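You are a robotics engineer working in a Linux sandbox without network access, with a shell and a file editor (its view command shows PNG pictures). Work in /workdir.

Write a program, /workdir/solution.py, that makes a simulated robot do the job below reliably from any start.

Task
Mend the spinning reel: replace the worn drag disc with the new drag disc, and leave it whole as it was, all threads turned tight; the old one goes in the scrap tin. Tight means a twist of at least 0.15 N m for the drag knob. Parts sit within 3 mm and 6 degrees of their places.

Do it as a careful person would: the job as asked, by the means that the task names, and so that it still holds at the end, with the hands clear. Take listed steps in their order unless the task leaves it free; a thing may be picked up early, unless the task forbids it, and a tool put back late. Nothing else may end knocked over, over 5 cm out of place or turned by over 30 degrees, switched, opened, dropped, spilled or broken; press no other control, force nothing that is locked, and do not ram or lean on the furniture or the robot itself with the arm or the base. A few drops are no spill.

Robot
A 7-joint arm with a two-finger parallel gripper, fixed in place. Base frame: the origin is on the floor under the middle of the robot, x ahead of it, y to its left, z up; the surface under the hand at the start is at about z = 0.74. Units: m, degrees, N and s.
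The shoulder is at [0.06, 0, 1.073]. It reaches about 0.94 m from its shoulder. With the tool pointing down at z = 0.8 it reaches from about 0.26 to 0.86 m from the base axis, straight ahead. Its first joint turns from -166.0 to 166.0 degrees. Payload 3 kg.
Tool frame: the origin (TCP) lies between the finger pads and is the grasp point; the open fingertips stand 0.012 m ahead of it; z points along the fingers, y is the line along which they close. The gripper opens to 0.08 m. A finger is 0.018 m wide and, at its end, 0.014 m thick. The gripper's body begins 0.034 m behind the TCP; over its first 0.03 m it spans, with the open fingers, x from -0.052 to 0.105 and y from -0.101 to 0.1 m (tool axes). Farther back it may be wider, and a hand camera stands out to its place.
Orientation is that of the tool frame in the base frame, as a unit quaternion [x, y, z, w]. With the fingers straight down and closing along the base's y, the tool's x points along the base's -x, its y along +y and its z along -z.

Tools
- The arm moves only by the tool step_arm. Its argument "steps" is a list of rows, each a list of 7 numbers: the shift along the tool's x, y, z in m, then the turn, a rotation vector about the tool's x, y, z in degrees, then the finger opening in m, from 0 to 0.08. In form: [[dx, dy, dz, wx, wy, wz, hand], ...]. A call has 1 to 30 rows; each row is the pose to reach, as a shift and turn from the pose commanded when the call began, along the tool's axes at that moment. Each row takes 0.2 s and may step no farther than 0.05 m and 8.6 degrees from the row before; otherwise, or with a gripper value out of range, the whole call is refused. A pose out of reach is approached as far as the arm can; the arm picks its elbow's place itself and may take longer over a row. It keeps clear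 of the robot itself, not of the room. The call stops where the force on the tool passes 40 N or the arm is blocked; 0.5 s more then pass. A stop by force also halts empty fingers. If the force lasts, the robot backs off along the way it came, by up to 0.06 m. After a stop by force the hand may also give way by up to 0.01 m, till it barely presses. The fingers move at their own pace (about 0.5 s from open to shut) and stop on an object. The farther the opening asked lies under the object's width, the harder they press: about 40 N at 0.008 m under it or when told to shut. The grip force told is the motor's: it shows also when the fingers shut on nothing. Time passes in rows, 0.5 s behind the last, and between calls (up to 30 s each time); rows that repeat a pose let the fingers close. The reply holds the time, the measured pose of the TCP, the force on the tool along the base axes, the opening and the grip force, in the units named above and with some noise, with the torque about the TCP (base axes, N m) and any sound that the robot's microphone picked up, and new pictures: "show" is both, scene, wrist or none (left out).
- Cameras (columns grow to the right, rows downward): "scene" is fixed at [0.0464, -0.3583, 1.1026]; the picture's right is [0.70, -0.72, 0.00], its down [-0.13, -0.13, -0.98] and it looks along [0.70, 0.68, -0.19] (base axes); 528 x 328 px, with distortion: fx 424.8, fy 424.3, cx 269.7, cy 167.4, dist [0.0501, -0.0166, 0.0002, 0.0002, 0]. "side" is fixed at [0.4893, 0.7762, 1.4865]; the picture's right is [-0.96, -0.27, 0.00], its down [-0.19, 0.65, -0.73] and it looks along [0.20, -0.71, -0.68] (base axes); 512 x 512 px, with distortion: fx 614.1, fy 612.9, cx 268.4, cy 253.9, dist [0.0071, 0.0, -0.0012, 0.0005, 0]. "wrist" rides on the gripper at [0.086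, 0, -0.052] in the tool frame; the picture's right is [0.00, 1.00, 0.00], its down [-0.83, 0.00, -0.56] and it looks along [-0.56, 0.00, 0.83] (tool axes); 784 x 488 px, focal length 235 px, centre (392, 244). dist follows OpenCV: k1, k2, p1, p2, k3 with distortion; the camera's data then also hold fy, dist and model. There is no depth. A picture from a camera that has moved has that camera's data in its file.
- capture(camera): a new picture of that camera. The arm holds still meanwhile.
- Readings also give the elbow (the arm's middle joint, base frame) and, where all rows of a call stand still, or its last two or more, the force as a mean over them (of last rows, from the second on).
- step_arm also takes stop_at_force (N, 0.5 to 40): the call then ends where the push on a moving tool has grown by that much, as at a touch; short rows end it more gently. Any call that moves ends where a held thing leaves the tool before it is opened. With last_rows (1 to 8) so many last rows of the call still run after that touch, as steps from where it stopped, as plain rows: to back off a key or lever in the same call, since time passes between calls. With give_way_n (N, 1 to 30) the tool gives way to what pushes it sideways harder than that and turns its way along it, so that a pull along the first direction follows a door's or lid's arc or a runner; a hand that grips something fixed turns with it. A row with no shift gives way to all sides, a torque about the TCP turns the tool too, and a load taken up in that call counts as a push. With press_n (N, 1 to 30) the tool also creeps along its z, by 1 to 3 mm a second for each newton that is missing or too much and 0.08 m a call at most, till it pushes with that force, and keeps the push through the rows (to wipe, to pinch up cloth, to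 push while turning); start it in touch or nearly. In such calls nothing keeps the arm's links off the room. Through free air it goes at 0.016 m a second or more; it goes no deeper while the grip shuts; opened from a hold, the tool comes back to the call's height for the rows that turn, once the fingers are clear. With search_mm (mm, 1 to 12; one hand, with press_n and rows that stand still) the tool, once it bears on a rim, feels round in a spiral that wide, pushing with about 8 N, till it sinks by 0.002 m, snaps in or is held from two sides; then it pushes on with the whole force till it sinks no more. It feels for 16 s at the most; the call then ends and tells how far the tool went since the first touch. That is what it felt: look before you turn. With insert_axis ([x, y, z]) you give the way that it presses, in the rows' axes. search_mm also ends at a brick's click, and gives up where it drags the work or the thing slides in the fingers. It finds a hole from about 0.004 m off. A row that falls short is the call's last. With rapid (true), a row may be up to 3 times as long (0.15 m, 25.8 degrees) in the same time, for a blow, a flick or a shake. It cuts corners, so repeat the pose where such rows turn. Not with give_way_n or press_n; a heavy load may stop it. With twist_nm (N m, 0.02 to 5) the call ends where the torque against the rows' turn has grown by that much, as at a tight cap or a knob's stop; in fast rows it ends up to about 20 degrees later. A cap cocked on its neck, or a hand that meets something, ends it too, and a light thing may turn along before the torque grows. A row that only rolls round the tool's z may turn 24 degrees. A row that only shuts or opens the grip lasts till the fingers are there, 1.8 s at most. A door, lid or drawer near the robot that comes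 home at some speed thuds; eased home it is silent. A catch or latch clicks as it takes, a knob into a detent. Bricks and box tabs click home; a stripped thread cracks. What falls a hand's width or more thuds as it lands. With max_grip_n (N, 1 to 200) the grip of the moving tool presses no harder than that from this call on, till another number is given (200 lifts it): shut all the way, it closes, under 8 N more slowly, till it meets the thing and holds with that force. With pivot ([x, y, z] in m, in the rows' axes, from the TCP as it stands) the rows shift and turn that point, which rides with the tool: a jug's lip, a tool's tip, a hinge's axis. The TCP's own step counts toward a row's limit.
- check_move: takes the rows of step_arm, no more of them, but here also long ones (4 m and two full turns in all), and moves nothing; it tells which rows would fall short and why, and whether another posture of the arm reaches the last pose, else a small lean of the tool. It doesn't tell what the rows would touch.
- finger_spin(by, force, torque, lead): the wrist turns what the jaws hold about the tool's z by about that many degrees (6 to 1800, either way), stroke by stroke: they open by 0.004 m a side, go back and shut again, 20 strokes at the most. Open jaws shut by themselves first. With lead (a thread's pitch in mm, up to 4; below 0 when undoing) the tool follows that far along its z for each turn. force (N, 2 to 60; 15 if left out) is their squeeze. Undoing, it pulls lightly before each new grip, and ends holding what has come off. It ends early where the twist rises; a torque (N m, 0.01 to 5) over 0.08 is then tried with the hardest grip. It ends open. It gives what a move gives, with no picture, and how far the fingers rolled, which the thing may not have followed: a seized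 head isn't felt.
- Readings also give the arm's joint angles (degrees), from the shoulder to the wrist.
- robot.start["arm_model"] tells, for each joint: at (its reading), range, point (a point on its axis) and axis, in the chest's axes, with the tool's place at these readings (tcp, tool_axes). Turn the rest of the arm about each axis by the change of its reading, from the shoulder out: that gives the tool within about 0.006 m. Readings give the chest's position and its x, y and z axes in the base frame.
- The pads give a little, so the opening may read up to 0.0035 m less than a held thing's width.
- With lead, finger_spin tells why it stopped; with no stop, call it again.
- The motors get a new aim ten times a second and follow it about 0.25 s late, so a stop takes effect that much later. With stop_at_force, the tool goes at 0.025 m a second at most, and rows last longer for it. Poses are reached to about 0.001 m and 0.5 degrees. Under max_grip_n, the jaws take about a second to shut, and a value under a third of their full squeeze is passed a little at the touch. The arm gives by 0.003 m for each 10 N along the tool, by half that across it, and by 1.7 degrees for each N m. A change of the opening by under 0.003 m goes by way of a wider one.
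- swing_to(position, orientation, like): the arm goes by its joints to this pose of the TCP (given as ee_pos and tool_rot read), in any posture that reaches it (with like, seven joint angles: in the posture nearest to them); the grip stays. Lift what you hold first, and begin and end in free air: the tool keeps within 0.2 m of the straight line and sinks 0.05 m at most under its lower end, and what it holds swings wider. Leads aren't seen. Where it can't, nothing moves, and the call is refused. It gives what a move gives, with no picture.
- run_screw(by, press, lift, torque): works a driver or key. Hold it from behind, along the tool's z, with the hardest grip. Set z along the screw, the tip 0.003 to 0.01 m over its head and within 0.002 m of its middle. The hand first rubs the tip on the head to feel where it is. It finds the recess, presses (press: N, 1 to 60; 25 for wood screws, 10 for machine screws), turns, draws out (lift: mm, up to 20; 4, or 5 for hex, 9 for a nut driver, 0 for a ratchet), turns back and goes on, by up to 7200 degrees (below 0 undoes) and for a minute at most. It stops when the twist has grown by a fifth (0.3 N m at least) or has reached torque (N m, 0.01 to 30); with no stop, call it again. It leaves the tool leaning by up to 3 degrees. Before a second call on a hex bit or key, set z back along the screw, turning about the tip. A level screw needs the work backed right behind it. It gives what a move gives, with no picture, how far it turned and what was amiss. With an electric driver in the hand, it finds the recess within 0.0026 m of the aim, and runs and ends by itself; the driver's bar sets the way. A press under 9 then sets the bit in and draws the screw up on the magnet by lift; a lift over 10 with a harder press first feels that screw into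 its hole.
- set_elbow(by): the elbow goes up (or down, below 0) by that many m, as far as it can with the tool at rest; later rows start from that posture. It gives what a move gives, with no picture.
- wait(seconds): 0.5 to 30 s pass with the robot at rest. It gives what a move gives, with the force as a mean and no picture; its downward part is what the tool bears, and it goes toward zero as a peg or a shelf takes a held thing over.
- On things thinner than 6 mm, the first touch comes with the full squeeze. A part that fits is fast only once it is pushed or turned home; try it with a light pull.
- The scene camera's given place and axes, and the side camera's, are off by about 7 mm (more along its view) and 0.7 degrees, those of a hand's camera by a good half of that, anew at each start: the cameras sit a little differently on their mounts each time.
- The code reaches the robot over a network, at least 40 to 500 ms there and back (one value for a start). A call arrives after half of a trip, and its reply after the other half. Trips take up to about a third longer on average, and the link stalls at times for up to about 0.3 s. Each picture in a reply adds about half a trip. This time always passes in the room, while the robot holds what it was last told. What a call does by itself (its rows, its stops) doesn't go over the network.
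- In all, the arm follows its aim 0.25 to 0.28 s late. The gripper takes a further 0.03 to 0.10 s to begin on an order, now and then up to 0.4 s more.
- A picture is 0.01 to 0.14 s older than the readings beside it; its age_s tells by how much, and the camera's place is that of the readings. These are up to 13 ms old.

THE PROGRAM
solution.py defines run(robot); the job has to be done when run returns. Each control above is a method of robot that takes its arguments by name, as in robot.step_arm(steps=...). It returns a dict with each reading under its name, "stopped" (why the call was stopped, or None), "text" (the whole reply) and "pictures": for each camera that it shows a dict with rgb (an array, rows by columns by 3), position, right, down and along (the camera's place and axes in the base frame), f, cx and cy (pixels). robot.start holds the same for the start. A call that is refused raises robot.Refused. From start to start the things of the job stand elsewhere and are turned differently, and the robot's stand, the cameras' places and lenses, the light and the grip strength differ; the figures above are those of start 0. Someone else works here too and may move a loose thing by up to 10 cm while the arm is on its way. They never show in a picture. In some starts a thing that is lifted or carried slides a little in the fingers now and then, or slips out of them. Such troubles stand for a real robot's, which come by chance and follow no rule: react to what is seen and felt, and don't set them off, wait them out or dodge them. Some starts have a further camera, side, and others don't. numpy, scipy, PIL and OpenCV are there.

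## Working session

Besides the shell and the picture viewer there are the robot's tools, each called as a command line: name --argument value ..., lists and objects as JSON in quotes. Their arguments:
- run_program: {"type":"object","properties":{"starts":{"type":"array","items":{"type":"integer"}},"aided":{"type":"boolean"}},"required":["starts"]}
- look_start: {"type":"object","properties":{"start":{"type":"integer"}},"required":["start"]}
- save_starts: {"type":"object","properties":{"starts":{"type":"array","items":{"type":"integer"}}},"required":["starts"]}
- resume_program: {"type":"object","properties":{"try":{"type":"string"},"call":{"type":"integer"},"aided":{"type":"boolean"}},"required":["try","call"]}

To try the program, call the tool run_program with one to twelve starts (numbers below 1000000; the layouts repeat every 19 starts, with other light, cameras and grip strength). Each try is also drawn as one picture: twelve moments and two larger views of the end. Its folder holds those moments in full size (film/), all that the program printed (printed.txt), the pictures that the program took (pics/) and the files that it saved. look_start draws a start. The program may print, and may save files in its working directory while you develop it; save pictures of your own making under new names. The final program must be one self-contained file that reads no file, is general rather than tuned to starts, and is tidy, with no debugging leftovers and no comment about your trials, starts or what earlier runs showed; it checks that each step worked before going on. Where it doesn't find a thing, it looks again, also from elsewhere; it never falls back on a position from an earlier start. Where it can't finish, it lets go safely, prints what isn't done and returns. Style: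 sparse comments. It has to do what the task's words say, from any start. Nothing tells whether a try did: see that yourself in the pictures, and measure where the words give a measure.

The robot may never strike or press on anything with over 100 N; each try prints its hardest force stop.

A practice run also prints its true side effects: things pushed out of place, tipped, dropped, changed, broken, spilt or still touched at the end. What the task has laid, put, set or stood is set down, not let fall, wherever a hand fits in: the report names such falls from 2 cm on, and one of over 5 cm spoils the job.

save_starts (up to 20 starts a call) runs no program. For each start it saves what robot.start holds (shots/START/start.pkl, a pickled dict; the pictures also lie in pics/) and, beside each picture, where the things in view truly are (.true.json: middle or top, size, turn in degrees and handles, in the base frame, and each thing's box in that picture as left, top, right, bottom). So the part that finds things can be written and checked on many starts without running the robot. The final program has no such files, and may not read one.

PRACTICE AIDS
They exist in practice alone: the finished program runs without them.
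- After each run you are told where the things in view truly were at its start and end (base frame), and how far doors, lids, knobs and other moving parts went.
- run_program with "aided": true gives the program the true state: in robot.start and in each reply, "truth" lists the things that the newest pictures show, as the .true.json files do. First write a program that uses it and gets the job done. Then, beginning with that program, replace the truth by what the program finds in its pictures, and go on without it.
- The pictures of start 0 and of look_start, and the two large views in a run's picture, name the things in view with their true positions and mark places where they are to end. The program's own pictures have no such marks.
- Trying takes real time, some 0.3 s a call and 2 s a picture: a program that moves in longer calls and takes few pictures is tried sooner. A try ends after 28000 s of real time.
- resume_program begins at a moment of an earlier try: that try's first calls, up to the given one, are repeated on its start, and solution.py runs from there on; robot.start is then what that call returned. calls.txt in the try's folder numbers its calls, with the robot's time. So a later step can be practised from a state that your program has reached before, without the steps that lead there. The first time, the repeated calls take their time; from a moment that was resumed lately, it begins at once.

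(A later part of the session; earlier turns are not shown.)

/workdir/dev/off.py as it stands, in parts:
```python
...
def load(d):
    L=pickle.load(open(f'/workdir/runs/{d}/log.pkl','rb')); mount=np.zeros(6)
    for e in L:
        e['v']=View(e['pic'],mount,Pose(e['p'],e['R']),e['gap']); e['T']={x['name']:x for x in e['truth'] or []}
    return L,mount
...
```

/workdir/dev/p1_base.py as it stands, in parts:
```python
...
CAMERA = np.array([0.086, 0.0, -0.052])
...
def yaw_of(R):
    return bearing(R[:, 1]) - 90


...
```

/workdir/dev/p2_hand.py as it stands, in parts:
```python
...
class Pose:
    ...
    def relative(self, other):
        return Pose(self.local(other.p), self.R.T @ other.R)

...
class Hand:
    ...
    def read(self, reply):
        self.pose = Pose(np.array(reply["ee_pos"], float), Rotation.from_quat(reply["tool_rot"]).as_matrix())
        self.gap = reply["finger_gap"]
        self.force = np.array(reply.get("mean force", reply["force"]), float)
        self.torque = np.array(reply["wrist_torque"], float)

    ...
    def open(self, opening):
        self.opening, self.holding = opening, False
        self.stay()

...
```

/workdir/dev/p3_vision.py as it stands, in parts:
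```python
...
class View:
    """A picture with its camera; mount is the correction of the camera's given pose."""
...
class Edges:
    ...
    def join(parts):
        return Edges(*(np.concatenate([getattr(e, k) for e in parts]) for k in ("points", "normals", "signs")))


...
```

```bash
cd /workdir; ls runs; cat runs/019_*/printed.txt | cut -c1-200 | head -230
```

```text
002_start6
003_start6
004_start6
005_start6
006_start6
007_start6
008_start6
009_start6
010_start6
011_start6
012_start6
013_start6
014_start0
014_start1
014_start2
014_start3
014_start4
014_start7
015_start0
015_start1
015_start10
015_start11
015_start13
015_start16
015_start17
015_start2
015_start5
015_start7
015_start8
015_start9
016_start6
017_start6
018_start6
019_start6
   27 survey [704.6  50.9 889.8] h 0.1 [0.52] #4
   27 see_mounted True drag [ 0.1  0.1 23. ] tilt 0 | true tilt 0 [-0.3  0.9 -0.2] yaw -90 [0.76] #4
   49 recognise new  [ -26.9  174.  -134. ] tilt 0 | true tilt 0 [-0.5  0.9 -0.2] [0.83, 0.81, 0.84, 0.81, 0.8] #7
   63 locate_spool True [704.5  51.  889.8] [1.0] #8
   63 see_mounted True drag [ 0.1 -0.  22.8] tilt 0 | true tilt 0 [-0.4  0.9 -0.4] yaw -0 [0.76] #8
   69     take_k 12 open M [-0.3 -0.6 34.5] A [-0.1 -0.2 34.4] w -139.0 tilt 0.2 F [-0.5 -0.8 -0.2] T -0.01 0.02 0.02  
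   71     take_k 3 open M [-0.1 -0.5 35.7] A [-0.  -0.2 35.7] w -139.0 tilt 0.2 F [-0.3  1.1 -0.6] T 0.02 -0.01 -0.05  
   72     take_k 4 open M [ 0.3  0.7 34.2] A [ 0.1  0.3 34.2] w -139.1 tilt 0.2 F [-0.4  0.2 -0.5] T 0.02 0.01 0.03  
   73     take_k 3 open M [ 0.4 -0.4 35.5] A [ 0.1 -0.1 35.7] w -139.0 tilt 0.2 F [ 0.1 -0.9  0.8] T 0.00 0.00 0.00  
   75     take_k 4 open M [-0.1  0.7 34.6] A [-0.   0.3 34.4] w -139.1 tilt 0.2 F [ 0.3  0.  -0.8] T 0.01 -0.03 0.03  
   76     take_k 3 open M [ 0.5 -0.4 35.5] A [ 0.2 -0.1 35.7] w -139.3 tilt 0.1 F [ 0.5 -0.6  0.2] T -0.02 -0.04 0.00  
   78     take_k 4 open M [-0.4 -0.8 34.6] A [-0.1 -0.3 34.4] w -139.2 tilt 0.1 F [-0.9  0.8 -1.3] T 0.00 -0.01 -0.02  
   79     take_k 3 open M [ 0.1  0.6 35.8] A [ 0.   0.2 35.8] w -139.4 tilt 0.1 F [0.  0.9 0.8] T -0.03 0.00 -0.02  
   81     take_k 5 open M [-0.1  0.4 34.2] A [-0.   0.2 34.2] w -139.3 tilt 0.1 F [-1.1  0.1 -0.7] T 0.00 0.04 -0.03  
   83     take_k 4 shut M [ 0.4  0.3 34.3] A [-0.   0.2 34.2] w -139.3 tilt 0.3 F [1.9 0.1 0.1] T -0.03 -0.03 0.00  
   89     turn_k 28 shut M [ 0.2 -1.5 34.8] A [-0.   0.2 34.6] w 40.8 tilt 0.2 F [ 1.3 -3.8  0.5] T 0.00 0.00 0.01  
   89 turn_knob 180 of 180 None  #8
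   90     knob_i 4 shut M [ 0.1 -1.3 34.8] A [-0.   0.2 35.9] w 40.8 tilt 0.3 F [ 2.  -4.1 -1.8] T 0.00 -0.01 -0.03  
   92     knob_i 4 shut M [ 0.1 -1.3 34.8] A [-0.   0.2 36.7] w 40.8 tilt 0.2 F [ 2.  -3.1 -3.7] T 0.01 -0.06 -0.01  
   94     knob_i 4 shut M [-0.  -1.3 34.8] A [-0.   0.2 34.6] w 40.8 tilt 0.2 F [ 0.2 -2.7  0. ] T 0.01 0.01 0.00  
   95     take_k 3 open M [-0.2 -0.3 34.7] A [-0.   0.2 34.6] w 40.7 tilt 0.2 F [ 0.1 -0.5  0.1] T 0.01 0.01 0.02  
                 TRUE [0.705, 0.051, 0.869] -90.0 knob 0.913 90.0
   98     take_k 8 open M [-0.3  0.7 34.7] A [-0.   0.2 34.6] w -139.6 tilt 0.5 F [ 0.5  0.3 -0.1] T -0.02 0.02 0.02  
   98 locate_spool True [704.3  51.7 889.8] [1.0] #10
   99     take_k 2 open M [-0.1 -0.4 34.7] A [-0.  -0.2 34.7] w -139.0 tilt 0.4 F [ 1.1  0.1 -0.3] T 0.02 0.01 0.01  
  101     take_k 4 shut M [ 0.2 -0.3 34.7] A [-0.  -0.2 34.7] w -139.0 tilt 0.4 F [ 1.4 -0.  -0.1] T 0.01 0.04 0.03  
  104     turn_k 10 shut M [ 0.3 -1.2 35.1] A [-0.  -0.2 35.1] w 41.1 tilt 0.2 F [ 0.9 -2.9  0. ] T 0.06 0.04 0.02  
  105     knob_i 4 shut M [ 0.2 -1.1 35.1] A [-0.  -0.2 36.4] w 41.0 tilt 0.2 F [ 1.6 -3.1 -2.1] T 0.06 0.01 0.01  
  106     knob_i 3 shut M [ 0.2 -1.1 35.1] A [-0.  -0.2 35.1] w 41.0 tilt 0.2 F [ 2.  -3.6  0.6] T 0.07 0.04 -0.02  
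  108     take_k 3 open M [-0.3  0.3 35.1] A [-0.  -0.2 35.1] w 40.8 tilt 0.3 F [ 0.2 -0.6 -0.1] T 0.01 -0.01 -0.01  
                 TRUE [0.705, 0.051, 0.869] -90.0 knob 0.914 -90.0
  111     take_k 8 open M [-0.5  0.5 35. ] A [-0.  -0.2 35.1] w -139.4 tilt 0.1 F [-1.  -0.9 -1.2] T -0.01 -0.03 -0.02  
  111 locate_spool True [704.1  51.8 889.8] [1.0] #12
  112     take_k 2 open M [ 0.1 -0.2 35.1] A [ 0.  -0.1 35.1] w -139.0 tilt 0.1 F [-0.1  0.1 -0.1] T 0.00 -0.03 -0.03  
  114     take_k 4 shut M [ 0.1 -0.2 35.1] A [ 0.  -0.1 35.1] w -139.0 tilt 0.1 F [ 0.   0.1 -0.3] T 0.20 0.00 -0.02  
  117     turn_k 10 shut M [ 0.5 -1.1 35.4] A [ 0.  -0.1 35.5] w 41.2 tilt 0.2 F [ 1.3 -3.  -0.6] T 0.04 0.08 0.01  
  118     knob_i 4 shut M [ 0.4 -1.  35.4] A [ 0.  -0.1 36.8] w 41.0 tilt 0.2 F [ 1.8 -3.  -1.7] T 0.03 0.00 0.00  
  120     knob_i 4 shut M [ 0.3 -0.9 35.4] A [ 0.  -0.1 37.6] w 41.4 tilt 0.2 F [ 2.2 -3.  -3.9] T 0.00 -0.01 -0.07  
  121     knob_i 4 shut M [ 0.3 -0.8 35.4] A [ 0.  -0.1 35.5] w 41.3 tilt 0.2 F [ 1.  -2.2 -0.1] T 0.04 0.02 -0.04  
  123     take_k 3 open M [-0.3 -0.  35.4] A [ 0.  -0.1 35.5] w 40.8 tilt 0.2 F [ 0.1 -0.7  0.4] T -0.02 0.01 -0.03  
                 TRUE [0.704, 0.051, 0.869] -90.0 knob 0.914 91.0
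  126     take_k 8 open M [-0.3  0.3 34.9] A [ 0.  -0.1 35.5] w -139.4 tilt 0.1 F [-0.4  0.9  0. ] T -0.03 0.02 0.03  
  126 locate_spool True [704.2  52.2 889.8] [1.0] #14
  127     take_k 2 open M [-0.3 -0.5 35.1] A [-0.1 -0.2 35.3] w -138.7 tilt 0.1 F [-0.1 -1.   0. ] T -0.01 -0.02 -0.02  
  128     take_k 3 open M [-0.5  0.9 37.3] A [-0.2  0.3 37.1] w -138.8 tilt 0.1 F [ 0.3 -1.2 -0.2] T -0.01 0.05 -0.01  
  130     take_k 5 open M [-0.3 -0.4 34.9] A [-0.1 -0.1 35.3] w -138.7 tilt 0.1 F [-0.5 -0.4  1.1] T 0.00 0.00 0.06  
  131     take_k 3 open M [ 0.3 -0.2 37.5] A [ 0.1 -0.1 37.2] w -139.2 tilt 0.1 F [-0.2  1.3  0.2] T 0.01 -0.02 0.01  
  133     take_k 5 open M [ 0.2  0.  34.9] A [ 0.1  0.  35.3] w -139.2 tilt 0.1 F [-0.1  0.2 -0.5] T -0.03 0.00 0.01  
  135     take_k 4 shut M [ 0.1  0.2 35. ] A [ 0.1  0.  35.3] w -138.8 tilt 0.3 F [ 0.7 -1.3 -0. ] T -0.05 0.12 -0.03  
  138     turn_k 10 shut M [ 0.1 -1.3 35.6] A [ 0.1  0.  35.7] w 41.2 tilt 0.2 F [-1.7 -4.6 -0.3] T 0.00 0.01 0.01  
  139     knob_i 4 shut M [ 0.1 -1.2 35.6] A [ 0.1  0.  37. ] w 41.2 tilt 0.2 F [-1.6 -3.6 -1.7] T 0.03 -0.01 -0.02  
  141     knob_i 4 shut M [ 0.1 -1.1 35.6] A [ 0.1  0.  37.8] w 41.2 tilt 0.2 F [-1.1 -3.  -3.3] T 0.00 -0.04 0.00  
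  142     knob_i 4 shut M [ 0.1 -1.1 35.6] A [ 0.1  0.  35.7] w 41.2 tilt 0.2 F [ 0.3 -2.2 -0.2] T -0.01 0.03 -0.01  
  144     take_k 3 open M [-0.3  0.  35.6] A [ 0.1  0.  35.7] w 41.1 tilt 0.2 F [ 0.2 -0.5 -0.1] T -0.01 0.00 -0.01  
                 TRUE [0.705, 0.052, 0.869] -90.0 knob 0.914 -90.0
  146     take_k 8 open M [-0.3  0.2 35.5] A [ 0.1  0.  35.7] w -139.4 tilt 0.2 F [-0.3 -0.1  0.9] T 0.01 -0.03 0.02  
  146 locate_spool True [704.2  52.6 889.8] [1.0] #16
  148     take_k 2 open M [-0.2 -0.3 35.9] A [-0.1 -0.1 35.9] w -138.8 tilt 0.1 F [ 0.3 -0.2  0.2] T 0.01 -0.01 0.01  
  150     take_k 4 shut M [ 0.  -0.3 35.9] A [-0.1 -0.1 35.9] w -138.8 tilt 0.2 F [1.  0.3 0.1] T 0.02 -0.04 0.02  
  152     turn_k 10 shut M [ 0.  -0.9 36.3] A [-0.1 -0.1 36.3] w 41.3 tilt 0.0 F [ 1.4 -2.5  0.2] T -0.03 0.01 -0.01  
  154     knob_i 4 shut M [ 0.  -0.8 36.3] A [-0.1 -0.1 37.6] w 41.3 tilt 0.0 F [ 1.5 -2.4 -2.1] T -0.03 0.02 0.03  
  155     knob_i 3 shut M [ 0.  -0.8 36.3] A [-0.1 -0.1 36.3] w 41.2 tilt 0.0 F [ 0.8 -1.8  0.3] T -0.01 0.06 0.01  
  157     take_k 3 open M [-0.5  0.1 36.2] A [-0.1 -0.1 36.3] w 41.2 tilt 0.0 F [-0.1 -0.8  0.1] T -0.03 0.02 -0.04  
                 TRUE [0.705, 0.052, 0.869] -90.0 knob 0.915 90.0
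  159     take_k 8 open M [-0.2  0.6 36.4] A [-0.1 -0.1 36.3] w -139.4 tilt 0.1 F [-1.   0.3 -0.1] T 0.00 -0.01 0.00  
  159 locate_spool True [704.4  52.6 889.8] [0.99] #18
  161     take_k 2 open M [-0.3  0.3 36.4] A [-0.1  0.1 36.3] w -138.8 tilt 0.1 F [ 0.2 -0.1  0. ] T 0.01 0.03 -0.02  
  163     take_k 4 shut M [-0.3  0.3 36.4] A [-0.1  0.1 36.3] w -138.8 tilt 0.1 F [ 0.1  0.  -0.1] T -0.01 0.00 -0.05  
  165     turn_k 10 shut M [-0.1 -1.1 36.9] A [-0.1  0.1 36.7] w 41.5 tilt 0.1 F [-1.5 -2.5  0.4] T 0.00 0.00 0.03  
  167     knob_i 4 shut M [ 0.  -1.  36.9] A [-0.1  0.1 38. ] w 41.5 tilt 0.1 F [-0.9 -4.1 -1.4] T 0.02 0.01 0.01  
  168     knob_i 4 shut M [ 0.  -0.9 36.9] A [-0.1  0.1 38.8] w 41.5 tilt 0.1 F [-1.2 -2.4 -3.2] T -0.01 -0.05 0.01  
  170     knob_i 4 shut M [ 0.  -0.8 36.9] A [-0.1  0.1 36.7] w 41.4 tilt 0.1 F [-3.  -2.6  1. ] T 0.04 -0.02 0.01  
  171     take_k 3 open M [ 0.6  0.4 36.9] A [-0.1  0.1 36.7] w 41.3 tilt 0.1 F [-0.4 -0.4  0. ] T -0.02 -0.01 -0.04  
                 TRUE [0.705, 0.052, 0.869] -90.0 knob 0.915 -89.0
  174     take_k 8 open M [ 0.   0.6 36.9] A [-0.1  0.1 36.7] w -139.2 tilt 0.3 F [-0.3  0.3 -0.3] T -0.01 -0.02 0.00  
  174 locate_spool True [704.3  53.  889.8] [1.0] #20
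  176     take_k 2 open M [ 0.2  0.2 37. ] A [ 0.1  0.1 36.8] w -138.7 tilt 0.3 F [-0.2 -0.3  0.3] T 0.01 0.00 0.02  
  178     take_k 4 shut M [ 0.1  0.2 37. ] A [ 0.1  0.1 36.8] w -138.7 tilt 0.3 F [-0.3  0.1  0.1] T 0.00 -0.03 0.04  
  180     turn_k 10 shut M [ 0.3 -1.1 37.4] A [ 0.1  0.1 37.2] w 41.8 tilt 0.1 F [-2.6 -3.  -0.5] T -0.02 0.01 -0.04  
  182     knob_i 4 shut M [ 0.4 -1.1 37.4] A [ 0.1  0.1 38.5] w 41.8 tilt 0.1 F [-1.9 -2.5 -1.7] T 0.04 0.00 0.02  
  183     knob_i 4 shut M [ 0.4 -1.  37.4] A [ 0.1  0.1 39.3] w 41.8 tilt 0.2 F [-1.3 -2.6 -3.1] T 0.05 -0.04 0.00  
  185     knob_i 4 shut M [ 0.4 -0.9 37.4] A [ 0.1  0.1 37.2] w 41.7 tilt 0.1 F [-2.7 -2.8  1. ] T -0.01 0.01 -0.02  
  186     take_k 3 open M [-0.1 -0.1 37.3] A [ 0.1  0.1 37.2] w 41.1 tilt 0.1 F [-0.1 -0.5  0.2] T -0.03 -0.02 0.01  
                 TRUE [0.705, 0.053, 0.869] -90.0 knob 0.916 91.0
  189     take_k 8 open M [ 0.   0.1 37. ] A [ 0.1  0.1 37.2] w -138.7 tilt 0.0 F [0.4 1.3 1. ] T 0.01 0.00 0.02  
  189 locate_spool True [704.5  53.5 889.8] [1.0] #22
  190     take_k 2 open M [ 1.1  0.2 37.1] A [ 0.4  0.1 37.1] w -138.1 tilt 0.0 F [-0.2 -0.3  0.4] T 0.00 0.01 -0.01  
  192     take_k 3 open M [-0.1  0.  38.5] A [-0.   0.  38.5] w -138.7 tilt 0.2 F [ 0.3  0.3 -0.6] T -0.01 -0.03 -0.02  
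  193     take_k 4 open M [ 0.3 -0.3 37.3] A [ 0.1 -0.1 37.2] w -138.7 tilt 0.0 F [-0.9  0.1  0.2] T -0.03 -0.02 0.00  
  195     take_k 4 shut M [ 0.4 -0.3 37.4] A [ 0.1 -0.1 37.2] w -138.7 tilt 0.2 F [ 0.1 -0.1  0.2] T -0.01 0.00 0.00  
  198     turn_k 10 shut M [ 0.2 -1.1 37.8] A [ 0.1 -0.1 37.6] w 42.0 tilt 0.2 F [ 1.2 -1.8  0.5] T 0.01 0.01 -0.05  
  199     knob_i 4 shut M [ 0.2 -1.1 37.8] A [ 0.1 -0.1 38.9] w 42.0 tilt 0.2 F [ 1.4 -2.6 -1.6] T 0.00 0.00 -0.01  
  201     knob_i 4 shut M [ 0.2 -1.  37.8] A [ 0.1 -0.1 39.7] w 42.0 tilt 0.2 F [ 2.4 -2.3 -3.6] T 0.00 0.02 -0.05  
  202     knob_i 4 shut M [ 0.1 -1.  37.8] A [ 0.1 -0.1 37.6] w 42.0 tilt 0.2 F [ 0.3 -2.4  0. ] T -0.01 0.00 -0.02  
  204     take_k 3 open M [ 0.3  0.  37.8] A [ 0.1 -0.1 37.6] w 41.5 tilt 0.2 F [-0.  -0.2  0.2] T 0.04 -0.01 0.00  
                 TRUE [0.705, 0.053, 0.869] -90.0 knob 0.916 -89.0
  207     take_k 8 open M [-0.5 -0.1 37.8] A [ 0.1 -0.1 37.6] w -138.2 tilt 0.2 F [0.3 0.  0.4] T 0.01 0.02 -0.03  
  207 locate_spool True [704.5  53.7 889.8] [1.0] #24
  208     take_k 2 open M [-0.6 -0.3 37.5] A [-0.2 -0.1 37.5] w -137.7 tilt 0.1 F [1.  0.3 0.6] T -0.02 -0.02 0.00  
  210     take_k 3 open M [ 0.6  0.  38.3] A [ 0.2  0.  38.7] w -137.7 tilt 0.1 F [-0.8  0.8 -0.2] T -0.02 -0.03 0.01  
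  211     take_k 4 open M [-0.   0.8 37.6] A [-0.   0.3 37.5] w -138.1 tilt 0.2 F [ 0.1 -0.3 -0.7] T -0.02 0.01 0.02  
  212     take_k 3 open M [ 0.3  0.  38.6] A [ 0.1  0.  38.8] w -138.1 tilt 0.2 F [ 0.  -1.2 -0.3] T 0.01 -0.01 -0.02  
  214     take_k 4 open M [-0.6 -0.5 37.6] A [-0.2 -0.2 37.5] w -138.0 tilt 0.2 F [ 0.  -0.4 -0.5] T -0.02 0.01 0.03  
  215     take_k 3 open M [ 0.1 -0.1 38.5] A [ 0.  -0.  38.8] w -138.1 tilt 0.2 F [-0.8 -0.1 -0.8] T -0.01 -0.04 0.01  
  217     take_k 4 open M [ 0.2  0.1 37.6] A [ 0.1  0.  37.5] w -138.1 tilt 0.2 F [-1.4 -0.7  0.2] T -0.03 0.02 -0.02  
  219     take_k 4 shut M [ 0.1  0.1 37.6] A [ 0.1  0.  37.5] w -138.1 tilt 0.0 F [-0.9 -0.4  0. ] T -0.04 0.01 -0.04  
  222     turn_k 10 shut M [ 0.3 -1.1 38. ] A [ 0.1  0.  37.9] w 42.2 tilt 0.1 F [-0.2 -4.3 -0.2] T 0.00 0.00 0.01  
  223     knob_i 4 shut M [ 0.2 -1.2 38. ] A [ 0.1  0.  39.2] w 42.2 tilt 0.1 F [ 2.3 -3.4 -2.3] T -0.01 -0.04 -0.01  
  224     knob_i 3 shut M [ 0.2 -1.2 37.9] A [ 0.1  0.  37.9] w 42.0 tilt 0.2 F [ 0.  -2.6 -0.1] T -0.05 -0.02 0.01  
  226     take_k 3 open M [-0.  -0.1 38.4] A [ 0.1  0.  37.9] w 41.9 tilt 0.2 F [-0.1 -0.2  0. ] T 0.01 0.02 0.01  
                 TRUE [0.705, 0.053, 0.869] -90.0 knob 0.916 91.0
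  229     take_k 8 open M [ 0.2  0.8 38. ] A [ 0.1  0.  37.9] w -138.5 tilt 0.4 F [-0.3 -0.5  0.6] T 0.02 -0.04 0.00  
  229 locate_spool True [704.7  54.1 889.8] [0.99] #26
  230     take_k 2 open M [ 0.   0.  38.2] A [ 0.  0. 38.] w -137.9 tilt 0.3 F [ 0.2 -0.6 -0.2] T 0.01 0.04 0.01  
  232     take_k 4 shut M [-0.2  0.  38.1] A [ 0.  0. 38.] w -137.9 tilt 0.3 F [-0.6 -0.1 -0.1] T 0.01 -0.02 -0.01  
  234     turn_k 10 shut M [ 0.1 -1.3 38.6] A [ 0.   0.  38.4] w 42.5 tilt 0.1 F [ 2.5 -4.8  1. ] T -0.09 0.28 0.03  
  236     knob_i 4 shut M [ 0.  -1.3 38.6] A [ 0.   0.  39.7] w 42.5 tilt 0.1 F [ 2.  -2.6 -1.7] T -0.11 0.17 -0.01  
  238     knob_i 4 shut M [ 0.  -1.2 38.6] A [ 0.   0.  40.5] w 42.5 tilt 0.2 F [ 2.4 -2.2 -3.5] T -0.10 0.12 0.00  
  239     knob_i 4 shut M [ 0.  -1.2 38.6] A [ 0.   0.  38.4] w 42.5 tilt 0.2 F [ 0.4 -3.  -0.8] T -0.11 0.14 -0.02  
  241     take_k 3 open M [-0.4  0.  38.7] A [ 0.   0.  38.4] w 41.7 tilt 0.1 F [ 0.1 -0.4 -0.1] T 0.00 0.03 -0.01  
                 TRUE [0.705, 0.054, 0.869] -91.0 knob 0.917 -88.0
  243     take_k 8 open M [-0.7  0.7 38.8] A [ 0.   0.  38.4] w -138.3 tilt 0.0 F [-0.2  1.   0.3] T -0.03 -0.02 0.00  
  243 locate_spool True [704.5  54.4 889.8] [1.0] #28
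  245     take_k 2 open M [-0.5  0.1 39. ] A [-0.2  0.  38.5] w -137.8 tilt 0.0 F [-0.7  0.3 -0.1] T 0.01 0.00 -0.02  
  246     take_k 3 open M [-0.2  0.1 40.1] A [-0.1  0.  39.9] w -137.8 tilt 0.0 F [-0.6 -1.  -0.1] T -0.02 -0.02 0.00  
  248     take_k 5 open M [-0.2  0.3 38.5] A [-0.1  0.1 38.4] w -137.8 tilt 0.0 F [-0.3 -0.4  0.3] T -0.02 0.01 -0.02  
  250     take_k 4 shut M [-0.4  0.2 37.8] A [-0.1  0.1 38.4] w -137.8 tilt 0.0 F [ 1.   0.1 -0.1] T -0.02 0.01 0.00  
  252     turn_k 10 shut M [-0.  -1.4 38. ] A [-0.1  0.1 38.8] w 42.8 tilt 0.0 F [-1.1 -3.3  1.2] T -0.03 0.02 0.01  
  254     knob_i 4 shut M [-0.  -1.3 38. ] A [-0.1  0.1 40.1] w 42.6 tilt 0.0 F [-1.8 -2.6 -1.1] T 0.05 0.01 0.02  
  255     knob_i 4 shut M [-0.  -1.3 38. ] A [-0.1  0.1 40.9] w 42.6 tilt 0.0 F [-0.9 -2.6 -2.9] T 0.01 -0.03 0.05  
  257     knob_i 4 shut M [ 0.1 -1.2 38. ] A [-0.1  0.1 38.8] w 42.6 tilt 0.0 F [-3.5 -3.1  1.3] T 0.01 -0.01 -0.01  
  259     take_k 3 open M [-0.   0.6 38.4] A [-0.1  0.1 38.8] w 42.3 tilt 0.0 F [-1.  -1.   0.2] T -0.03 -0.01 0.00  
                 TRUE [0.705, 0.054, 0.869] -91.0 knob 0.917 92.0
  261     take_k 8 open M [-0.2  0.3 37.9] A [-0.1  0.1 38.8] w -137.7 tilt 0.2 F [ 0.4  0.4 -0.7] T -0.01 -0.05 0.01  
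  261 locate_spool True [704.9  55.3 889.8] [0.99] #30
  263     take_k 2 open M [ 0.4 -0.4 38.4] A [ 0.1 -0.1 38.6] w -137.3 tilt 0.2 F [ 0.3 -0.6  0.1] T 0.00 0.00 0.01  
  264     take_k 3 open M [ 0.2  0.3 39.8] A [ 0.1  0.1 40. ] w -137.4 tilt 0.2 F [-0.7  0.   0.4] T -0.01 -0.04 0.00  
  266     take_k 4 open M [ 0.3  0.3 38.3] A [ 0.1  0.1 38.5] w -137.4 tilt 0.2 F [-0.2  0.   0.3] T -0.01 0.00 -0.01  
  268     take_k 4 shut M [-0.2  0.2 38.5] A [ 0.1  0.1 38.5] w -137.4 tilt 0.3 F [-2.  -0.1  0.3] T 0.09 -0.03 0.00  
  270     turn_k 10 shut M [-0.2 -2.3 39. ] A [ 0.1  0.1 38.9] w 43.1 tilt 0.2 F [ 0.1 -2.5 -0.3] T -0.04 0.20 -0.01  
  272     knob_i 4 shut M [-0.2 -2.2 39. ] A [ 0.1  0.1 40.2] w 43.1 tilt 0.2 F [-0.6 -3.3 -1.4] T -0.05 0.13 0.02  
  273     knob_i 4 shut M [-0.2 -2.1 39. ] A [ 0.1  0.1 41. ] w 43.1 tilt 0.2 F [ 0.  -3.  -3.2] T -0.04 0.10 -0.01  
  275     knob_i 4 shut M [-0.2 -2.  39. ] A [ 0.1  0.1 38.9] w 43.1 tilt 0.2 F [-0.6 -3.1  0.1] T 0.01 0.20 0.01  
  276     take_k 3 open M [ 0.3  0.1 38.9] A [ 0.1  0.1 38.9] w 42.9 tilt 0.2 F [-0.2 -0.4  0.1] T 0.02 0.00 -0.01  
                 TRUE [0.705, 0.055, 0.869] -91.0 knob 0.918 -88.0
  279     take_k 8 open M [ 0.5 -0.4 39. ] A [ 0.1  0.1 38.9] w -137.3 tilt 0.0 F [-0.1 -0.2 -0.3] T -0.02 -0.01 0.06  
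  279 locate_spool True [705.   55.3 889.8] [1.0] #32
  281     take_k 2 open M [ 0.2 -0.3 38.7] A [ 0.1 -0.1 38.9] w -137.0 tilt 0.0 F [1.2 0.  0.4] T 0.01 0.05 -0.02  
  282     take_k 4 shut M [ 0.  -0.3 38.7] A [ 0.1 -0.1 38.9] w -137.0 tilt 0.0 F [-0.8  0.1  0.2] T 0.03 0.04 0.02  
  285     turn_k 10 shut M [-0.5 -0.6 39.1] A [ 0.1 -0.1 39.3] w 43.5 tilt 0.3 F [ 1.8 -2.4  0.9] T -0.01 0.00 -0.01  
  287     knob_i 4 shut M [-0.6 -0.8 40.1] A [ 0.1 -0.1 40.6] w 43.3 tilt 0.3 F [ 1.1 -2.2 -0.4] T -0.05 -0.04 0.01  
  288     knob_i 4 shut M [-0.4 -0.2 41.4] A [ 0.1 -0.1 41.4] w 43.0 tilt 0.3 F [-0.1  0.1 -0.1] T 0.01 -0.01 0.00  
  290     knob_i 4 shut M [-0.5 -0.2 42.4] A [ 0.1 -0.1 42.2] w 43.0 tilt 0.3 F [ 0.2  0.  -0.2] T 0.02 0.02 0.05  
  291     knob_i 4 shut M [ 0.5  0.2 43.4] A [ 0.1 -0.1 43. ] w 42.9 tilt 0.3 F [-0.1 -0.1  0.2] T -0.02 0.02 0.02  
  291 knob_is_fast False length 2164  #32
  293     take_k 6 shut M [ 0.  -0.3 57.2] A [ 0.  -0.2 57.1] w 43.0 tilt 0.3 F [ 0.2  0.  -1.1] T 0.00 0.00 -0.02  
  306       stop: stopped in row 14: the force on the tool changed by as much as was asked; the commanded po z 0.7622 [-0.1  0.4  0.3] 0.01
  310 lower_and_release True drag [-164.8  -54.1 -138.7] tilt 0 | true tilt 0 [-164.7  -54.  -166.9]  #32
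  310 take_knob_off == True  #32
  325 recognise NO at [ -35.6 -218.2 -137. ] worn | true tilt 0 [ 0.  -0.3  6.2] [0.37, 0.26, 0.3, 0.24, 0.26] #35
  337 recognise NO at [   0.4 -218.3 -137. ] worn | true tilt 0 [ 0.  -0.3  6.2] [0.34, 0.3, 0.28, 0.2, 0.22] #37
  350 recognise worn [0.2 0.1 6. ] tilt 0 | true tilt 0 [ 0.2  0.4 -0.2] [0.76, 0.77, 0.76, 0.68, 0.77] #39
  358 still_there True worn [-0.1 -0.1  5.9] tilt 0 | true tilt 0 [-0.1  0.3 -0.2] [0.76] #40
  364 still_there True worn [-0.1 -0.   5.8] tilt 0 | true tilt 0 [-0.1  0.3 -0.4] [0.63] #41
  368 take True yaw 0 lean 0 gap 0.0272 held [-0.2  0.   7.7] [0.63] #41
  380 measure_held True [-0.8  0.4  7.5] worn [ -25.5 -163.2  -94.5] tilt 0 | true tilt 0 [-0.3  1.1  0.3] [0.57, 0.13, 0.19] #42
  387       stop: stopped in row 14: the force on the tool changed by as much as was asked; the commanded po z 0.7673 [ 0.2  0.5 -0.1] 0.00
  391 lower_and_release True worn [ -25.1 -160.7 -130. ] tilt 0 | true tilt 0 [  0.1   3.6 -35.2]  #42
  391 still_there True worn [ -25.1 -160.7 -130. ] tilt 0 | true tilt 0 [ 0.1  0.6 -0.2] [0.6] #43
  391 scrap_worn_disc == True [0.6, 0.47] #44
  409 recognise new  [ -27.3  170.9 -134. ] tilt 0 | true tilt 0 [-0.6  1.2 -0.2] [0.81, 0.8, 0.81, 0.82, 0.8] #46
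  417 still_there True new  [ -27.2  170.9 -134.1] tilt 0 | true tilt 0 [-0.4  1.2 -0.3] [0.74] #47
  423 still_there True new  [ -27.1  170.8 -134.1] tilt 0 | true tilt 0 [-0.4  1.1 -0.3] [0.72] #48
  427 take True yaw -60 lean 0 gap 0.0268 held [-0.   0.   8.4] [0.72] #48
  436 locate_spool True [704.3  55.8 889.8] [0.98] #49
  436 measure_held True [0.  0.7 8. ] new  [ 0.9  0.3 38.7] tilt 0 | true tilt 0 [-0.8  0.2 -0.5] [0.75, 0.54, 0.28] #49
  446       stop: stopped in row 28: the force on the tool changed by as much as was asked; the commanded po z 0.9041 [ 0.3  0.6 -0.1] 0.02
  451 locate_spool True [704.5  55.7 889.8] [0.98] #50
  459 see_mounted True new  [0.1 0.  5.9] tilt 0 | true tilt 0 [-0.5  0.7 -0.3] yaw 87 [0.78] #52
  459 fit_new_disc == True [0.78] #52
  471 recognise drag [-165.   -53.1 -139. ] tilt 0 | true tilt 0 [-0.4  0.4 -0.2] [1.0, 1.0, 1.0, 0.75, 1.0] #54
  480 still_there True drag [-165.1  -52.8 -139. ] tilt 0 | true tilt 0 [-0.5  0.7 -0.2] [1.0] #55
  486 still_there True drag [-164.9  -52.2 -138.7] tilt 0 | true tilt 0 [-0.3  1.3  0.1] [0.94] #56
  489 still_there True drag [-165.3  -52.  -138.6] tilt 0 | true tilt 0 [-0.7  1.5  0.2] [0.93] #57
  494 take True yaw -88 lean 0 gap 0.0110 held [ 0.   0.  10.9] [0.93] #57
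  509 locate_spool True [704.5  55.7 889.8] [1.0] #58
  509 measure_held True [-0.5 -0.2 10.2] drag [-0.6  0.8 43.4] tilt 0 | true tilt 1 [-0.1 -1.5  0.2] [0.81, 0.15, 0.15] #58
  516       stop: stopped in row 13: the force on the tool changed by as much as was asked; the commanded po z 0.9285 [ 1.3 -4.  -0.6] 0.03
  520     turn_k 20 shut M [-0.   1.7 38.4] A [-0.1 -0.5 38.4] w -122.4 tilt 0.2 F [1.7 2.5 3.3] T -0.01 0.08 0.03  
  520 turn_knob 179 of -179 None  #58
  522     knob_i 4 shut M [-0.   1.7 38.4] A [-0.1 -0.5 39.7] w -122.4 tilt 0.4 F [1.2 2.7 2. ] T -0.04 0.04 0.03  
  523     knob_i 4 shut M [-0.1  1.6 38.4] A [-0.1 -0.5 40.5] w -122.4 tilt 0.4 F [ 2.   2.7 -0.1] T 0.01 0.07 0.01  
  525     knob_i 4 shut M [-0.1  1.6 38.4] A [-0.1 -0.5 41.3] w -122.4 tilt 0.4 F [ 2.9  2.8 -1.7] T -0.02 0.00 0.03  
  526     knob_i 4 shut M [-0.2  1.5 38.4] A [-0.1 -0.5 42.1] w -122.4 tilt 0.4 F [ 3.3  2.8 -3.4] T 0.01 0.02 0.04  
  528     knob_i 5 shut M [-0.2  1.4 38.4] A [-0.1 -0.5 38.4] w -122.4 tilt 0.4 F [0.6 3.  4.5] T 0.00 0.12 0.03  
  528 knob_is_fast True length 2164  #58
  530 start_knob == True  #58
  533     tighte 8 open M [ 0.1  0.1 36.2] A [-0.1 -0.5 38.4] w 58.3 tilt 0.3 F [ 0.3 -0.3  0.2] T -0.02 0.00 -0.03  
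  533 locate_spool True [704.4  56.3 889.8] [0.97] #59
  534     tighte 2 open M [ 0.  -0.5 37.5] A [ 0.  -0.2 38.9] w 57.7 tilt 0.2 F [ 0.2 -0.4  0. ] T -0.01 0.02 -0.01  
  536     tighte 4 shut M [-0.1  0.2 38.3] A [ 0.  -0.2 38.9] w 57.7 tilt 0.2 F [-0.3  0.6  0.3] T 0.03 -0.01 -0.01  
  538     turn_k 9 shut M [ 0.6 -1.4 38. ] A [ 0.  -0.2 38.6] w -89.9 tilt 0.2 F [ 2.4 -2.8  1.4] T -0.01 0.06 -0.03  
  540     tighte 3 open M [ 0.   0.  37.7] A [ 0.  -0.2 38.6] w -90.1 tilt 0.2 F [ 0.4 -0.4  0.1] T -0.04 0.00 -0.01  
                 TRUE [0.704, 0.056, 0.869] -89.0 knob 0.917 -40.0
  543     tighte 8 open M [ 0.2 -0.9 37.2] A [ 0.  -0.2 38.6] w 90.5 tilt 0.2 F [-0.4  0.5 -0.1] T 0.02 0.01 -0.04  
  543 locate_spool True [704.1  56.6 889.8] [0.98] #61
  544     tighte 2 open M [ 0.1  0.2 38.5] A [ 0.   0.1 39.1] w 89.9 tilt 0.1 F [ 0.4  0.6 -0.7] T 0.03 0.01 -0.02  
  546     tighte 4 shut M [-0.4 -0.2 38.6] A [ 0.   0.1 39.1] w 89.9 tilt 0.2 F [-2.2 -0.9  0.5] T -0.04 -0.02 0.03  
  549     turn_k 10 shut M [ 0.7 -1.5 38.2] A [ 0.   0.1 38.7] w -90.2 tilt 0.1 F [ 1.  -2.4 -0.8] T 0.10 0.08 -0.02  
  550     tighte 3 open M [ 0.1  0.5 38.2] A [ 0.   0.1 38.7] w -89.9 tilt 0.1 F [ 0.3 -0.5 -0.1] T 0.02 0.02 -0.03  
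                 TRUE [0.704, 0.056, 0.869] -89.0 knob 0.917 140.0
  553     tighte 8 open M [-0.   0.2 38.5] A [ 0.   0.1 38.7] w 90.0 tilt 0.2 F [ 0.1 -0.1 -0.3] T -0.06 0.04 -0.02  
  553 locate_spool True [704.1  56.9 889.8] [0.98] #63
  554     tighte 2 open M [-0.4  0.5 38.5] A [-0.1  0.2 38.8] w 89.7 tilt 0.2 F [-0.7  0.  -0.1] T 0.02 -0.01 0.00  
  556     tighte 3 open M [-0.6  0.3 39.4] A [-0.2  0.1 40.1] w 89.7 tilt 0.2 F [ 0.1 -0.1  0.1] T 0.00 0.04 -0.01  
  557     tighte 4 open M [-0.  -0.6 38.2] A [-0.  -0.2 38.7] w 89.8 tilt 0.3 F [-0.9  0.1 -0.7] T 0.05 -0.02 -0.02  
  558     tighte 3 open M [ 0.5  0.7 40.6] A [ 0.2  0.3 40.5] w 89.7 tilt 0.3 F [-0.8  0.1 -0.7] T 0.03 0.02 -0.01  
  560     tighte 5 open M [ 0.4  0.3 38.6] A [ 0.1  0.1 38.9] w 89.8 tilt 0.2 F [ 0.2  0.1 -0.6] T -0.04 0.01 0.06  
  562     tighte 3 open M [-0.7  0.  40.7] A [-0.2  0.  40.6] w 89.8 tilt 0.2 F [-0.2 -0.1  0.1] T 0.03 -0.02 0.01  
  563     tighte 5 open M [-0.4 -0.1 38.5] A [-0.1 -0.  38.8] w 89.8 tilt 0.2 F [ 0.2 -0.1  0.2] T 0.04 -0.01 0.00  
  565     tighte 4 shut M [-0.6 -0.4 38.5] A [-0.1 -0.  38.8] w 89.8 tilt 0.2 F [-2.2 -0.8  0.3] T 0.01 0.00 0.03  
  568     turn_k 10 shut M [ 0.8 -1.9 38.4] A [-0.1 -0.  38.4] w -90.7 tilt 0.1 F [ 2.2 -3.4 -0.5] T 0.02 0.05 -0.04  
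  570     tighte 3 open M [ 0.8 -1.9 38.4] A [-0.1 -0.  38.4] w -90.8 tilt 0.1 F [ 0.1 -0.1  0.1] T 0.00 0.02 0.01  
                 TRUE [0.704, 0.056, 0.869] -89.0 knob 0.916 -41.0
  572     tighte 8 open M [-0.1 -0.3 38.9] A [-0.1 -0.  38.4] w 89.4 tilt 0.1 F [-0.2 -0.1 -0.7] T 0.01 -0.04 0.03  
  572 locate_spool True [704.   57.2 889.8] [0.99] #65
  574     tighte 2 open M [ 0.1 -0.6 38.9] A [ 0.  -0.2 38.7] w 88.9 tilt 0.1 F [-1.  -0.3 -0.9] T 0.01 0.03 0.01  
  575     tighte 3 open M [-0.3  0.4 39.7] A [-0.1  0.1 40. ] w 88.8 tilt 0.1 F [-0.1  1.3  0.6] T -0.03 0.02 0.01  
  577     tighte 4 open M [-0.   0.3 38.7] A [-0.   0.1 38.6] w 89.4 tilt 0.2 F [0.9 0.3 0. ] T -0.01 0.03 0.00  
  578     tighte 4 shut M [-0.8 -0.4 38.6] A [-0.   0.1 38.6] w 89.3 tilt 0.0 F [-2.5 -0.9  0.3] T 0.01 0.02 0.02  
```

```bash
cd /workdir/dev; cat off.py; cat > u1.py <<'E'
import pickle,sys,glob
exec(''.join(open(f).read() for f in ['p1_base.py','p2_hand.py','p3_vision.py']))
np.set_printoptions(precision=2, suppress=True, linewidth=200)
d=pickle.load(open(glob.glob('../runs/019_*/log.pkl')[0],'rb'))
for i,e in enumerate(d['log']):
    v=View(e['pic']); t=Pose(e['p'],e['R']); r=t.relative(v.given)
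    if i<12 or i>45 and i<64: print(i,e['tag'],'yaw %.0f'%yaw_of(t.R), r.p*1000, Rotation.from_matrix(r.R).as_rotvec(degrees=True), e['pic'].get('age_s'), (t(CAMERA)-v.given.p)*1000)
print(d['log'][-1]['mount']*1000)
E
python3 u1.py; tail -40 ../runs/019_*/printed.txt | cut -c1-200
```

```text
import pickle,glob,sys,time
import numpy as np, cv2
import os
for f in ('p1_base.py','p2_hand.py','p3_vision.py','p4_find.py','p5_room.py','p6_job.py','p7_mend.py'):
    if os.path.exists('/workdir/dev/'+f): exec(open('/workdir/dev/'+f).read())
np.set_printoptions(precision=2,suppress=True,linewidth=200)
def load(d):
    L=pickle.load(open(f'/workdir/runs/{d}/log.pkl','rb')); mount=np.zeros(6)
    for e in L:
        e['v']=View(e['pic'],mount,Pose(e['p'],e['R']),e['gap']); e['T']={x['name']:x for x in e['truth'] or []}
    return L,mount
def true_reel(L):
    t=L[0]['T']['reel spool']; h=t['yaw']+90; Rz=turn(UP,h)
    q=Rz.T@np.array(t['centre']); q[0]=round((q[0]-0.005)/0.05)*0.05+0.005; q[1]=round(q[1]/0.05)*0.05; q[2]=0.89
    return Pose(Rz@q,Rz)
def overlay(view,items,crop=None,sc=4,g=0.7):
    im=(255*(view.rgb[...,::-1]/255)**g).astype(np.uint8)
    x0,y0,w,h=crop or (0,0,*view.size)
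    im=cv2.copyMakeBorder(im,400,400,400,400,cv2.BORDER_CONSTANT)[y0+400:y0+h+400,x0+400:x0+w+400]
    im=cv2.resize(im,None,fx=sc,fy=sc,interpolation=cv2.INTER_CUBIC)
    for model,pose in items:
        e=model.edges(view,pose)
        for u in view.project(pose(e.points)): cv2.circle(im,tuple(np.round(((u-[x0,y0]+.5)*sc-.5)*16).astype(int)),12,(255,0,255),-1,cv2.LINE_AA,4)
    for poly in view.fingers(): cv2.polylines(im,[np.round((poly-[x0,y0]+.5)*sc-.5).astype(np.int32)],True,(0,255,255),1)
    return im
def sheet(T,nc,fn='/tmp/a.png'):
    while len(T)%nc: T.append(T[0]*0)
    cv2.imwrite(fn,np.vstack([np.hstack(T[i:i+nc]) for i in range(0,len(T),nc)]))
RUNS=sorted([os.path.basename(d) for d in glob.glob('/workdir/runs/015_*')],key=lambda s:int(s.split('start')[1]))
def cal(d):
    L,mount=load(d); k=true_reel(L); mat=Pose(k(np.array([0.015,0,-0.14])),k.R)
    m,s,sh=calibrate([e['v'] for e in L[:5]],mat,k)
    return L,mount,k,m,s
def around(v,p,w):
    u=v.project(p); return (int(u[0]-w/2),int(u[1]-w/2),w,w)
0 survey yaw 0 [ 86.7   0.8 -51.7] [-26.84 -26.75  87.02] 0.029 [ 0.7 -0.8  0.3]
1 survey yaw 0 [ 86.78   0.83 -51.97] [-26.77 -26.76  86.99] 0.028 [ 0.69 -0.83  0.36]
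2 survey yaw 80 [ 85.72   0.41 -51.93] [-26.89 -26.88  87.13] 0.041 [ 0.35 -0.34  0.07]
3 survey yaw -80 [ 87.    -0.19 -51.89] [-26.82 -26.8   87.08] 0.03 [ 0.36 -0.95  0.11]
4 survey yaw 0 [ 86.6   0.7 -51.5] [-26.75 -26.76  87.1 ] 0.034 [ 0.6 -0.7  0.5]
5 None yaw 0 [ 86.6    0.7  -51.63] [-26.82 -26.85  87.08] 0.032 [ 0.6  -0.7   0.37]
6 None yaw -60 [ 86.91  -0.3  -51.7 ] [-26.75 -26.75  87.03] 0.025 [ 0.72 -0.64  0.3 ]
7 None yaw 0 [ 86.69   0.7  -52.25] [-26.79 -26.75  87.11] 0.023 [ 0.69 -0.7  -0.24]
8 take_knob_off yaw -90 [ 87.1   -0.62 -51.9 ] [-26.83 -26.76  87.05] 0.02 [ 0.63 -1.1   0.1 ]
9 take_knob_off yaw 90 [ 85.55   0.66 -51.96] [-26.81 -26.77  87.09] 0.022 [ 0.66 -0.45  0.04]
10 take_knob_off yaw -90 [ 86.8   -0.92 -51.9 ] [-26.75 -26.68  86.67] 0.027 [ 0.92 -0.81  0.11]
11 take_knob_off yaw -270 [ 85.82   0.43 -51.54] [-26.87 -26.9   87.05] 0.04 [ 0.43 -0.18  0.46]
46 pick yaw 0 [ 86.8    0.88 -51.7 ] [-26.84 -26.84  87.07] 0.02 [ 0.8  -0.88  0.3 ]
47 still_there yaw -60 [ 87.2   -0.13 -51.58] [-26.83 -26.84  87.04] 0.041 [ 0.72 -0.98  0.42]
48 still_there yaw -60 [ 87.24   0.   -51.87] [-26.82 -26.83  87.04] 0.034 [ 0.62 -1.08  0.12]
49 fit_new_disc yaw 0 [ 87.     0.87 -52.1 ] [-26.79 -26.78  87.12] 0.032 [ 1.   -0.87 -0.1 ]
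50 fit_new_disc yaw 0 [ 86.6    0.87 -51.5 ] [-26.79 -26.79  87.12] 0.038 [ 0.6  -0.87  0.5 ]
51 fit_new_disc yaw 60 [ 85.94   0.6  -51.78] [-26.81 -26.85  87.03] 0.049 [ 0.49 -0.35  0.22]
52 fit_new_disc yaw -10 [ 86.73   0.67 -51.6 ] [-26.84 -26.81  87.06] 0.02 [ 0.6  -0.79  0.4 ]
53 pick yaw -60 [ 87.37   0.19 -51.71] [-26.8  -26.81  87.05] 0.033 [ 0.52 -1.29  0.29]
54 pick yaw 0 [ 86.6    0.62 -52.  ] [-26.87 -26.74  87.09] 0.034 [ 0.6  -0.62  0.  ]
55 still_there yaw -88 [ 87.06  -0.59 -51.9 ] [-26.77 -26.77  87.07] 0.022 [ 0.62 -1.04  0.1 ]
56 still_there yaw -88 [ 87.1   -0.22 -52.02] [-26.7  -26.72  87.03] 0.028 [ 0.27 -1.09 -0.02]
57 still_there yaw -88 [ 86.82  -0.64 -51.72] [-26.69 -26.73  87.04] 0.049 [ 0.67 -0.79  0.28]
58 start_knob yaw -254 [ 85.8   -0.22 -51.64] [-26.83 -26.75  86.96] 0.032 [-0.16 -0.26  0.35]
59 tighten_knob yaw -252 [ 86.13   1.01 -51.93] [-26.71 -27.02  87.39] 0.04 [0.92 0.43 0.06]
60 tighten_knob yaw -40 [ 87.03   0.33 -51.7 ] [-26.82 -26.78  87.04] 0.041 [ 0.57 -0.91  0.3 ]
61 tighten_knob yaw -220 [ 85.47   0.09 -51.98] [-26.65 -26.93  87.37] 0.046 [ 0.46 -0.27  0.02]
62 tighten_knob yaw -40 [ 87.03   0.1  -51.64] [-26.81 -26.76  86.99] 0.025 [ 0.72 -0.74  0.36]
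63 tighten_knob yaw -220 [ 85.79   0.65 -51.68] [-26.71 -26.88  87.41] 0.029 [0.58 0.35 0.32]
[ 1.35 -1.04  3.16  5.03 -4.94 -1.49]
  651     tighte 4 shut M [-0.5 -0.4 35.8] A [-0.1 -0.1 36.1] w 87.8 tilt 0.2 F [-0.9 -0.5  0. ] T 0.02 0.01 0.03  
  654     turn_k 10 shut M [ 0.3 -1.2 35.5] A [-0.1 -0.1 35.7] w -92.1 tilt 0.1 F [ 0.2 -2.9  0.8] T 0.04 -0.02 -0.01  
  656     tighte 3 open M [-0.1  0.1 35.6] A [-0.1 -0.1 35.7] w -92.0 tilt 0.2 F [-0.  -0.3 -0.2] T -0.02 -0.02 -0.01  
                 TRUE [0.704, 0.058, 0.869] -90.0 knob 0.913 137.0
  658     tighte 8 open M [-0.1  0.3 36.2] A [-0.1 -0.1 35.7] w 88.1 tilt 0.2 F [0.8 0.7 0.4] T 0.02 -0.02 0.01  
  658 locate_spool True [704.1  58.7 889.8] [0.99] #79
  660     tighte 2 open M [-0.3  0.1 36.2] A [-0.1  0.  35.9] w 87.9 tilt 0.1 F [-0.4  1.2 -0.3] T -0.01 0.01 -0.01  
  662     tighte 4 shut M [-1.1 -0.3 36.1] A [-0.1  0.  35.9] w 87.9 tilt 0.2 F [-2.1 -0.9  0.3] T -0.03 0.07 -0.01  
  664     turn_k 10 shut M [ 0.2 -1.4 35.8] A [-0.1  0.  35.5] w -88.6 tilt 0.2 F [ 0.5 -2.5  1.9] T 0.00 -0.01 -0.01  
  666     tighte 3 open M [-0.2 -0.2 34.9] A [-0.1  0.  35.5] w -88.7 tilt 0.2 F [ 0.2 -0.1  0. ] T -0.01 0.00 -0.01  
                 TRUE [0.704, 0.059, 0.869] -90.0 knob 0.913 -39.0
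  668     tighte 8 open M [-0.1 -0.  35.1] A [-0.1  0.  35.5] w 91.7 tilt 0.2 F [ 0.1 -0.2 -0.1] T 0.02 -0.02 0.03  
  668 locate_spool True [703.8  59.  889.8] [0.97] #81
  670     tighte 2 open M [ 0.3 -0.4 35.8] A [ 0.1 -0.2 35.5] w 91.2 tilt 0.3 F [-0.6  0.5 -0.6] T 0.01 0.00 0.01  
  671     tighte 3 open M [ 0.4 -0.2 36.6] A [ 0.2 -0.1 36.8] w 91.2 tilt 0.3 F [0.2 0.  0. ] T 0.00 0.01 0.00  
  673     tighte 4 open M [ 0.4 -0.2 35.5] A [ 0.2 -0.1 35.4] w 91.2 tilt 0.3 F [-0.5  0.6  0. ] T 0.01 0.05 0.03  
  674     tighte 3 open M [-0.4  0.8 36.9] A [-0.1  0.3 36.9] w 91.6 tilt 0.4 F [-0.1  0.2 -0.9] T 0.04 0.02 0.01  
  676     tighte 5 open M [-0.4  0.4 35.7] A [-0.1  0.1 35.5] w 91.0 tilt 0.6 F [0.2 0.2 0.5] T 0.01 -0.04 -0.02  
  677     tighte 3 open M [-0.3  0.5 36.6] A [-0.1  0.2 36.8] w 91.2 tilt 0.3 F [0.5 0.7 0.1] T -0.01 0.00 -0.04  
  679     tighte 4 open M [ 0.   0.3 36. ] A [ 0.   0.1 35.6] w 91.2 tilt 0.3 F [-0.6 -0.1  0.1] T 0.00 -0.03 -0.01  
  681     tighte 4 shut M [-0.8 -0.3 35.7] A [ 0.   0.1 35.6] w 91.6 tilt 0.2 F [-2.  -0.8  0.5] T 0.03 0.01 0.00  
  689       stop: stopped in row 24: the torque grew by the amount asked; the commanded pose is now the meas z 0.9255 [0.  0.3 0.4] -0.17
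  689     turn_k 30 shut M [-0.1  0.1 35.7] A [ 0.   0.1 35.5] w 37.0 tilt 0.2 F [0.  0.3 0.4] T 0.05 -0.01 -0.17 STOP 
  689 turn_knob 55 of -70 stopped in row 24: the torque grew by the amount asked; the commanded pose is now the measured one  #81
  690     tighte 3 open M [-0.1  0.1 35.7] A [ 0.   0.1 35.5] w 37.6 tilt 0.2 F [0.1 0.3 0.1] T 0.02 -0.01 0.03  
                 TRUE [0.704, 0.059, 0.869] -90.0 knob 0.913 -93.0
  690 locate_spool True [703.7  59.4 889.8] [0.94] #83
  692     tighte 2 open M [ 0.  -0.3 35.7] A [ 0.  -0.1 35.4] w 37.6 tilt 0.2 F [0.6 1.  0.3] T -0.03 0.01 -0.02  
  694     tighte 4 shut M [ 0.  -0.3 35.7] A [ 0.  -0.1 35.4] w 37.4 tilt 0.2 F [-0.2 -0.1  0.1] T 0.01 0.05 -0.07  
  695       stop: stopped in row 2: the torque grew by the amount asked; the commanded pose is now the measu z 0.9255 [ 0.3  1.  -0.5] -0.19
  695     turn_k 30 shut M [ 0.1 -0.3 35.7] A [ 0.  -0.1 35.4] w 36.6 tilt 0.2 F [ 0.3  1.  -0.5] T 0.03 0.03 -0.19 STOP 
  695 turn_knob 1 of -70 stopped in row 2: the torque grew by the amount asked; the commanded pose is now the measured one  #83
  696     tighte 3 open M [ 0.1 -0.3 35.7] A [ 0.  -0.1 35.4] w 37.2 tilt 0.2 F [0. 0. 0.] T -0.01 -0.02 -0.01  
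                 TRUE [0.704, 0.059, 0.869] -90.0 knob 0.913 -94.0
  699     tighte 8 open M [-0.2 -0.7 66.3] A [-0.1 -0.3 65.7] w 37.2 tilt 0.2 F [ 0.1 -0.4  0.2] T 0.01 -0.02 -0.03  
  703 locate_spool True [703.7  59.1 889.8] [0.99] #85
  711 see_mounted True drag [-0.4 -0.3 22.8] tilt 0 | true tilt 0 [-0.6  0.8 -0.4] yaw -4 [0.92] #87
  711 tighten_knob == True [0.92] #87
The new disc is fitted, the drag knob is tight and the worn disc lies in the scrap tin.
real 797 s cpu 91
```

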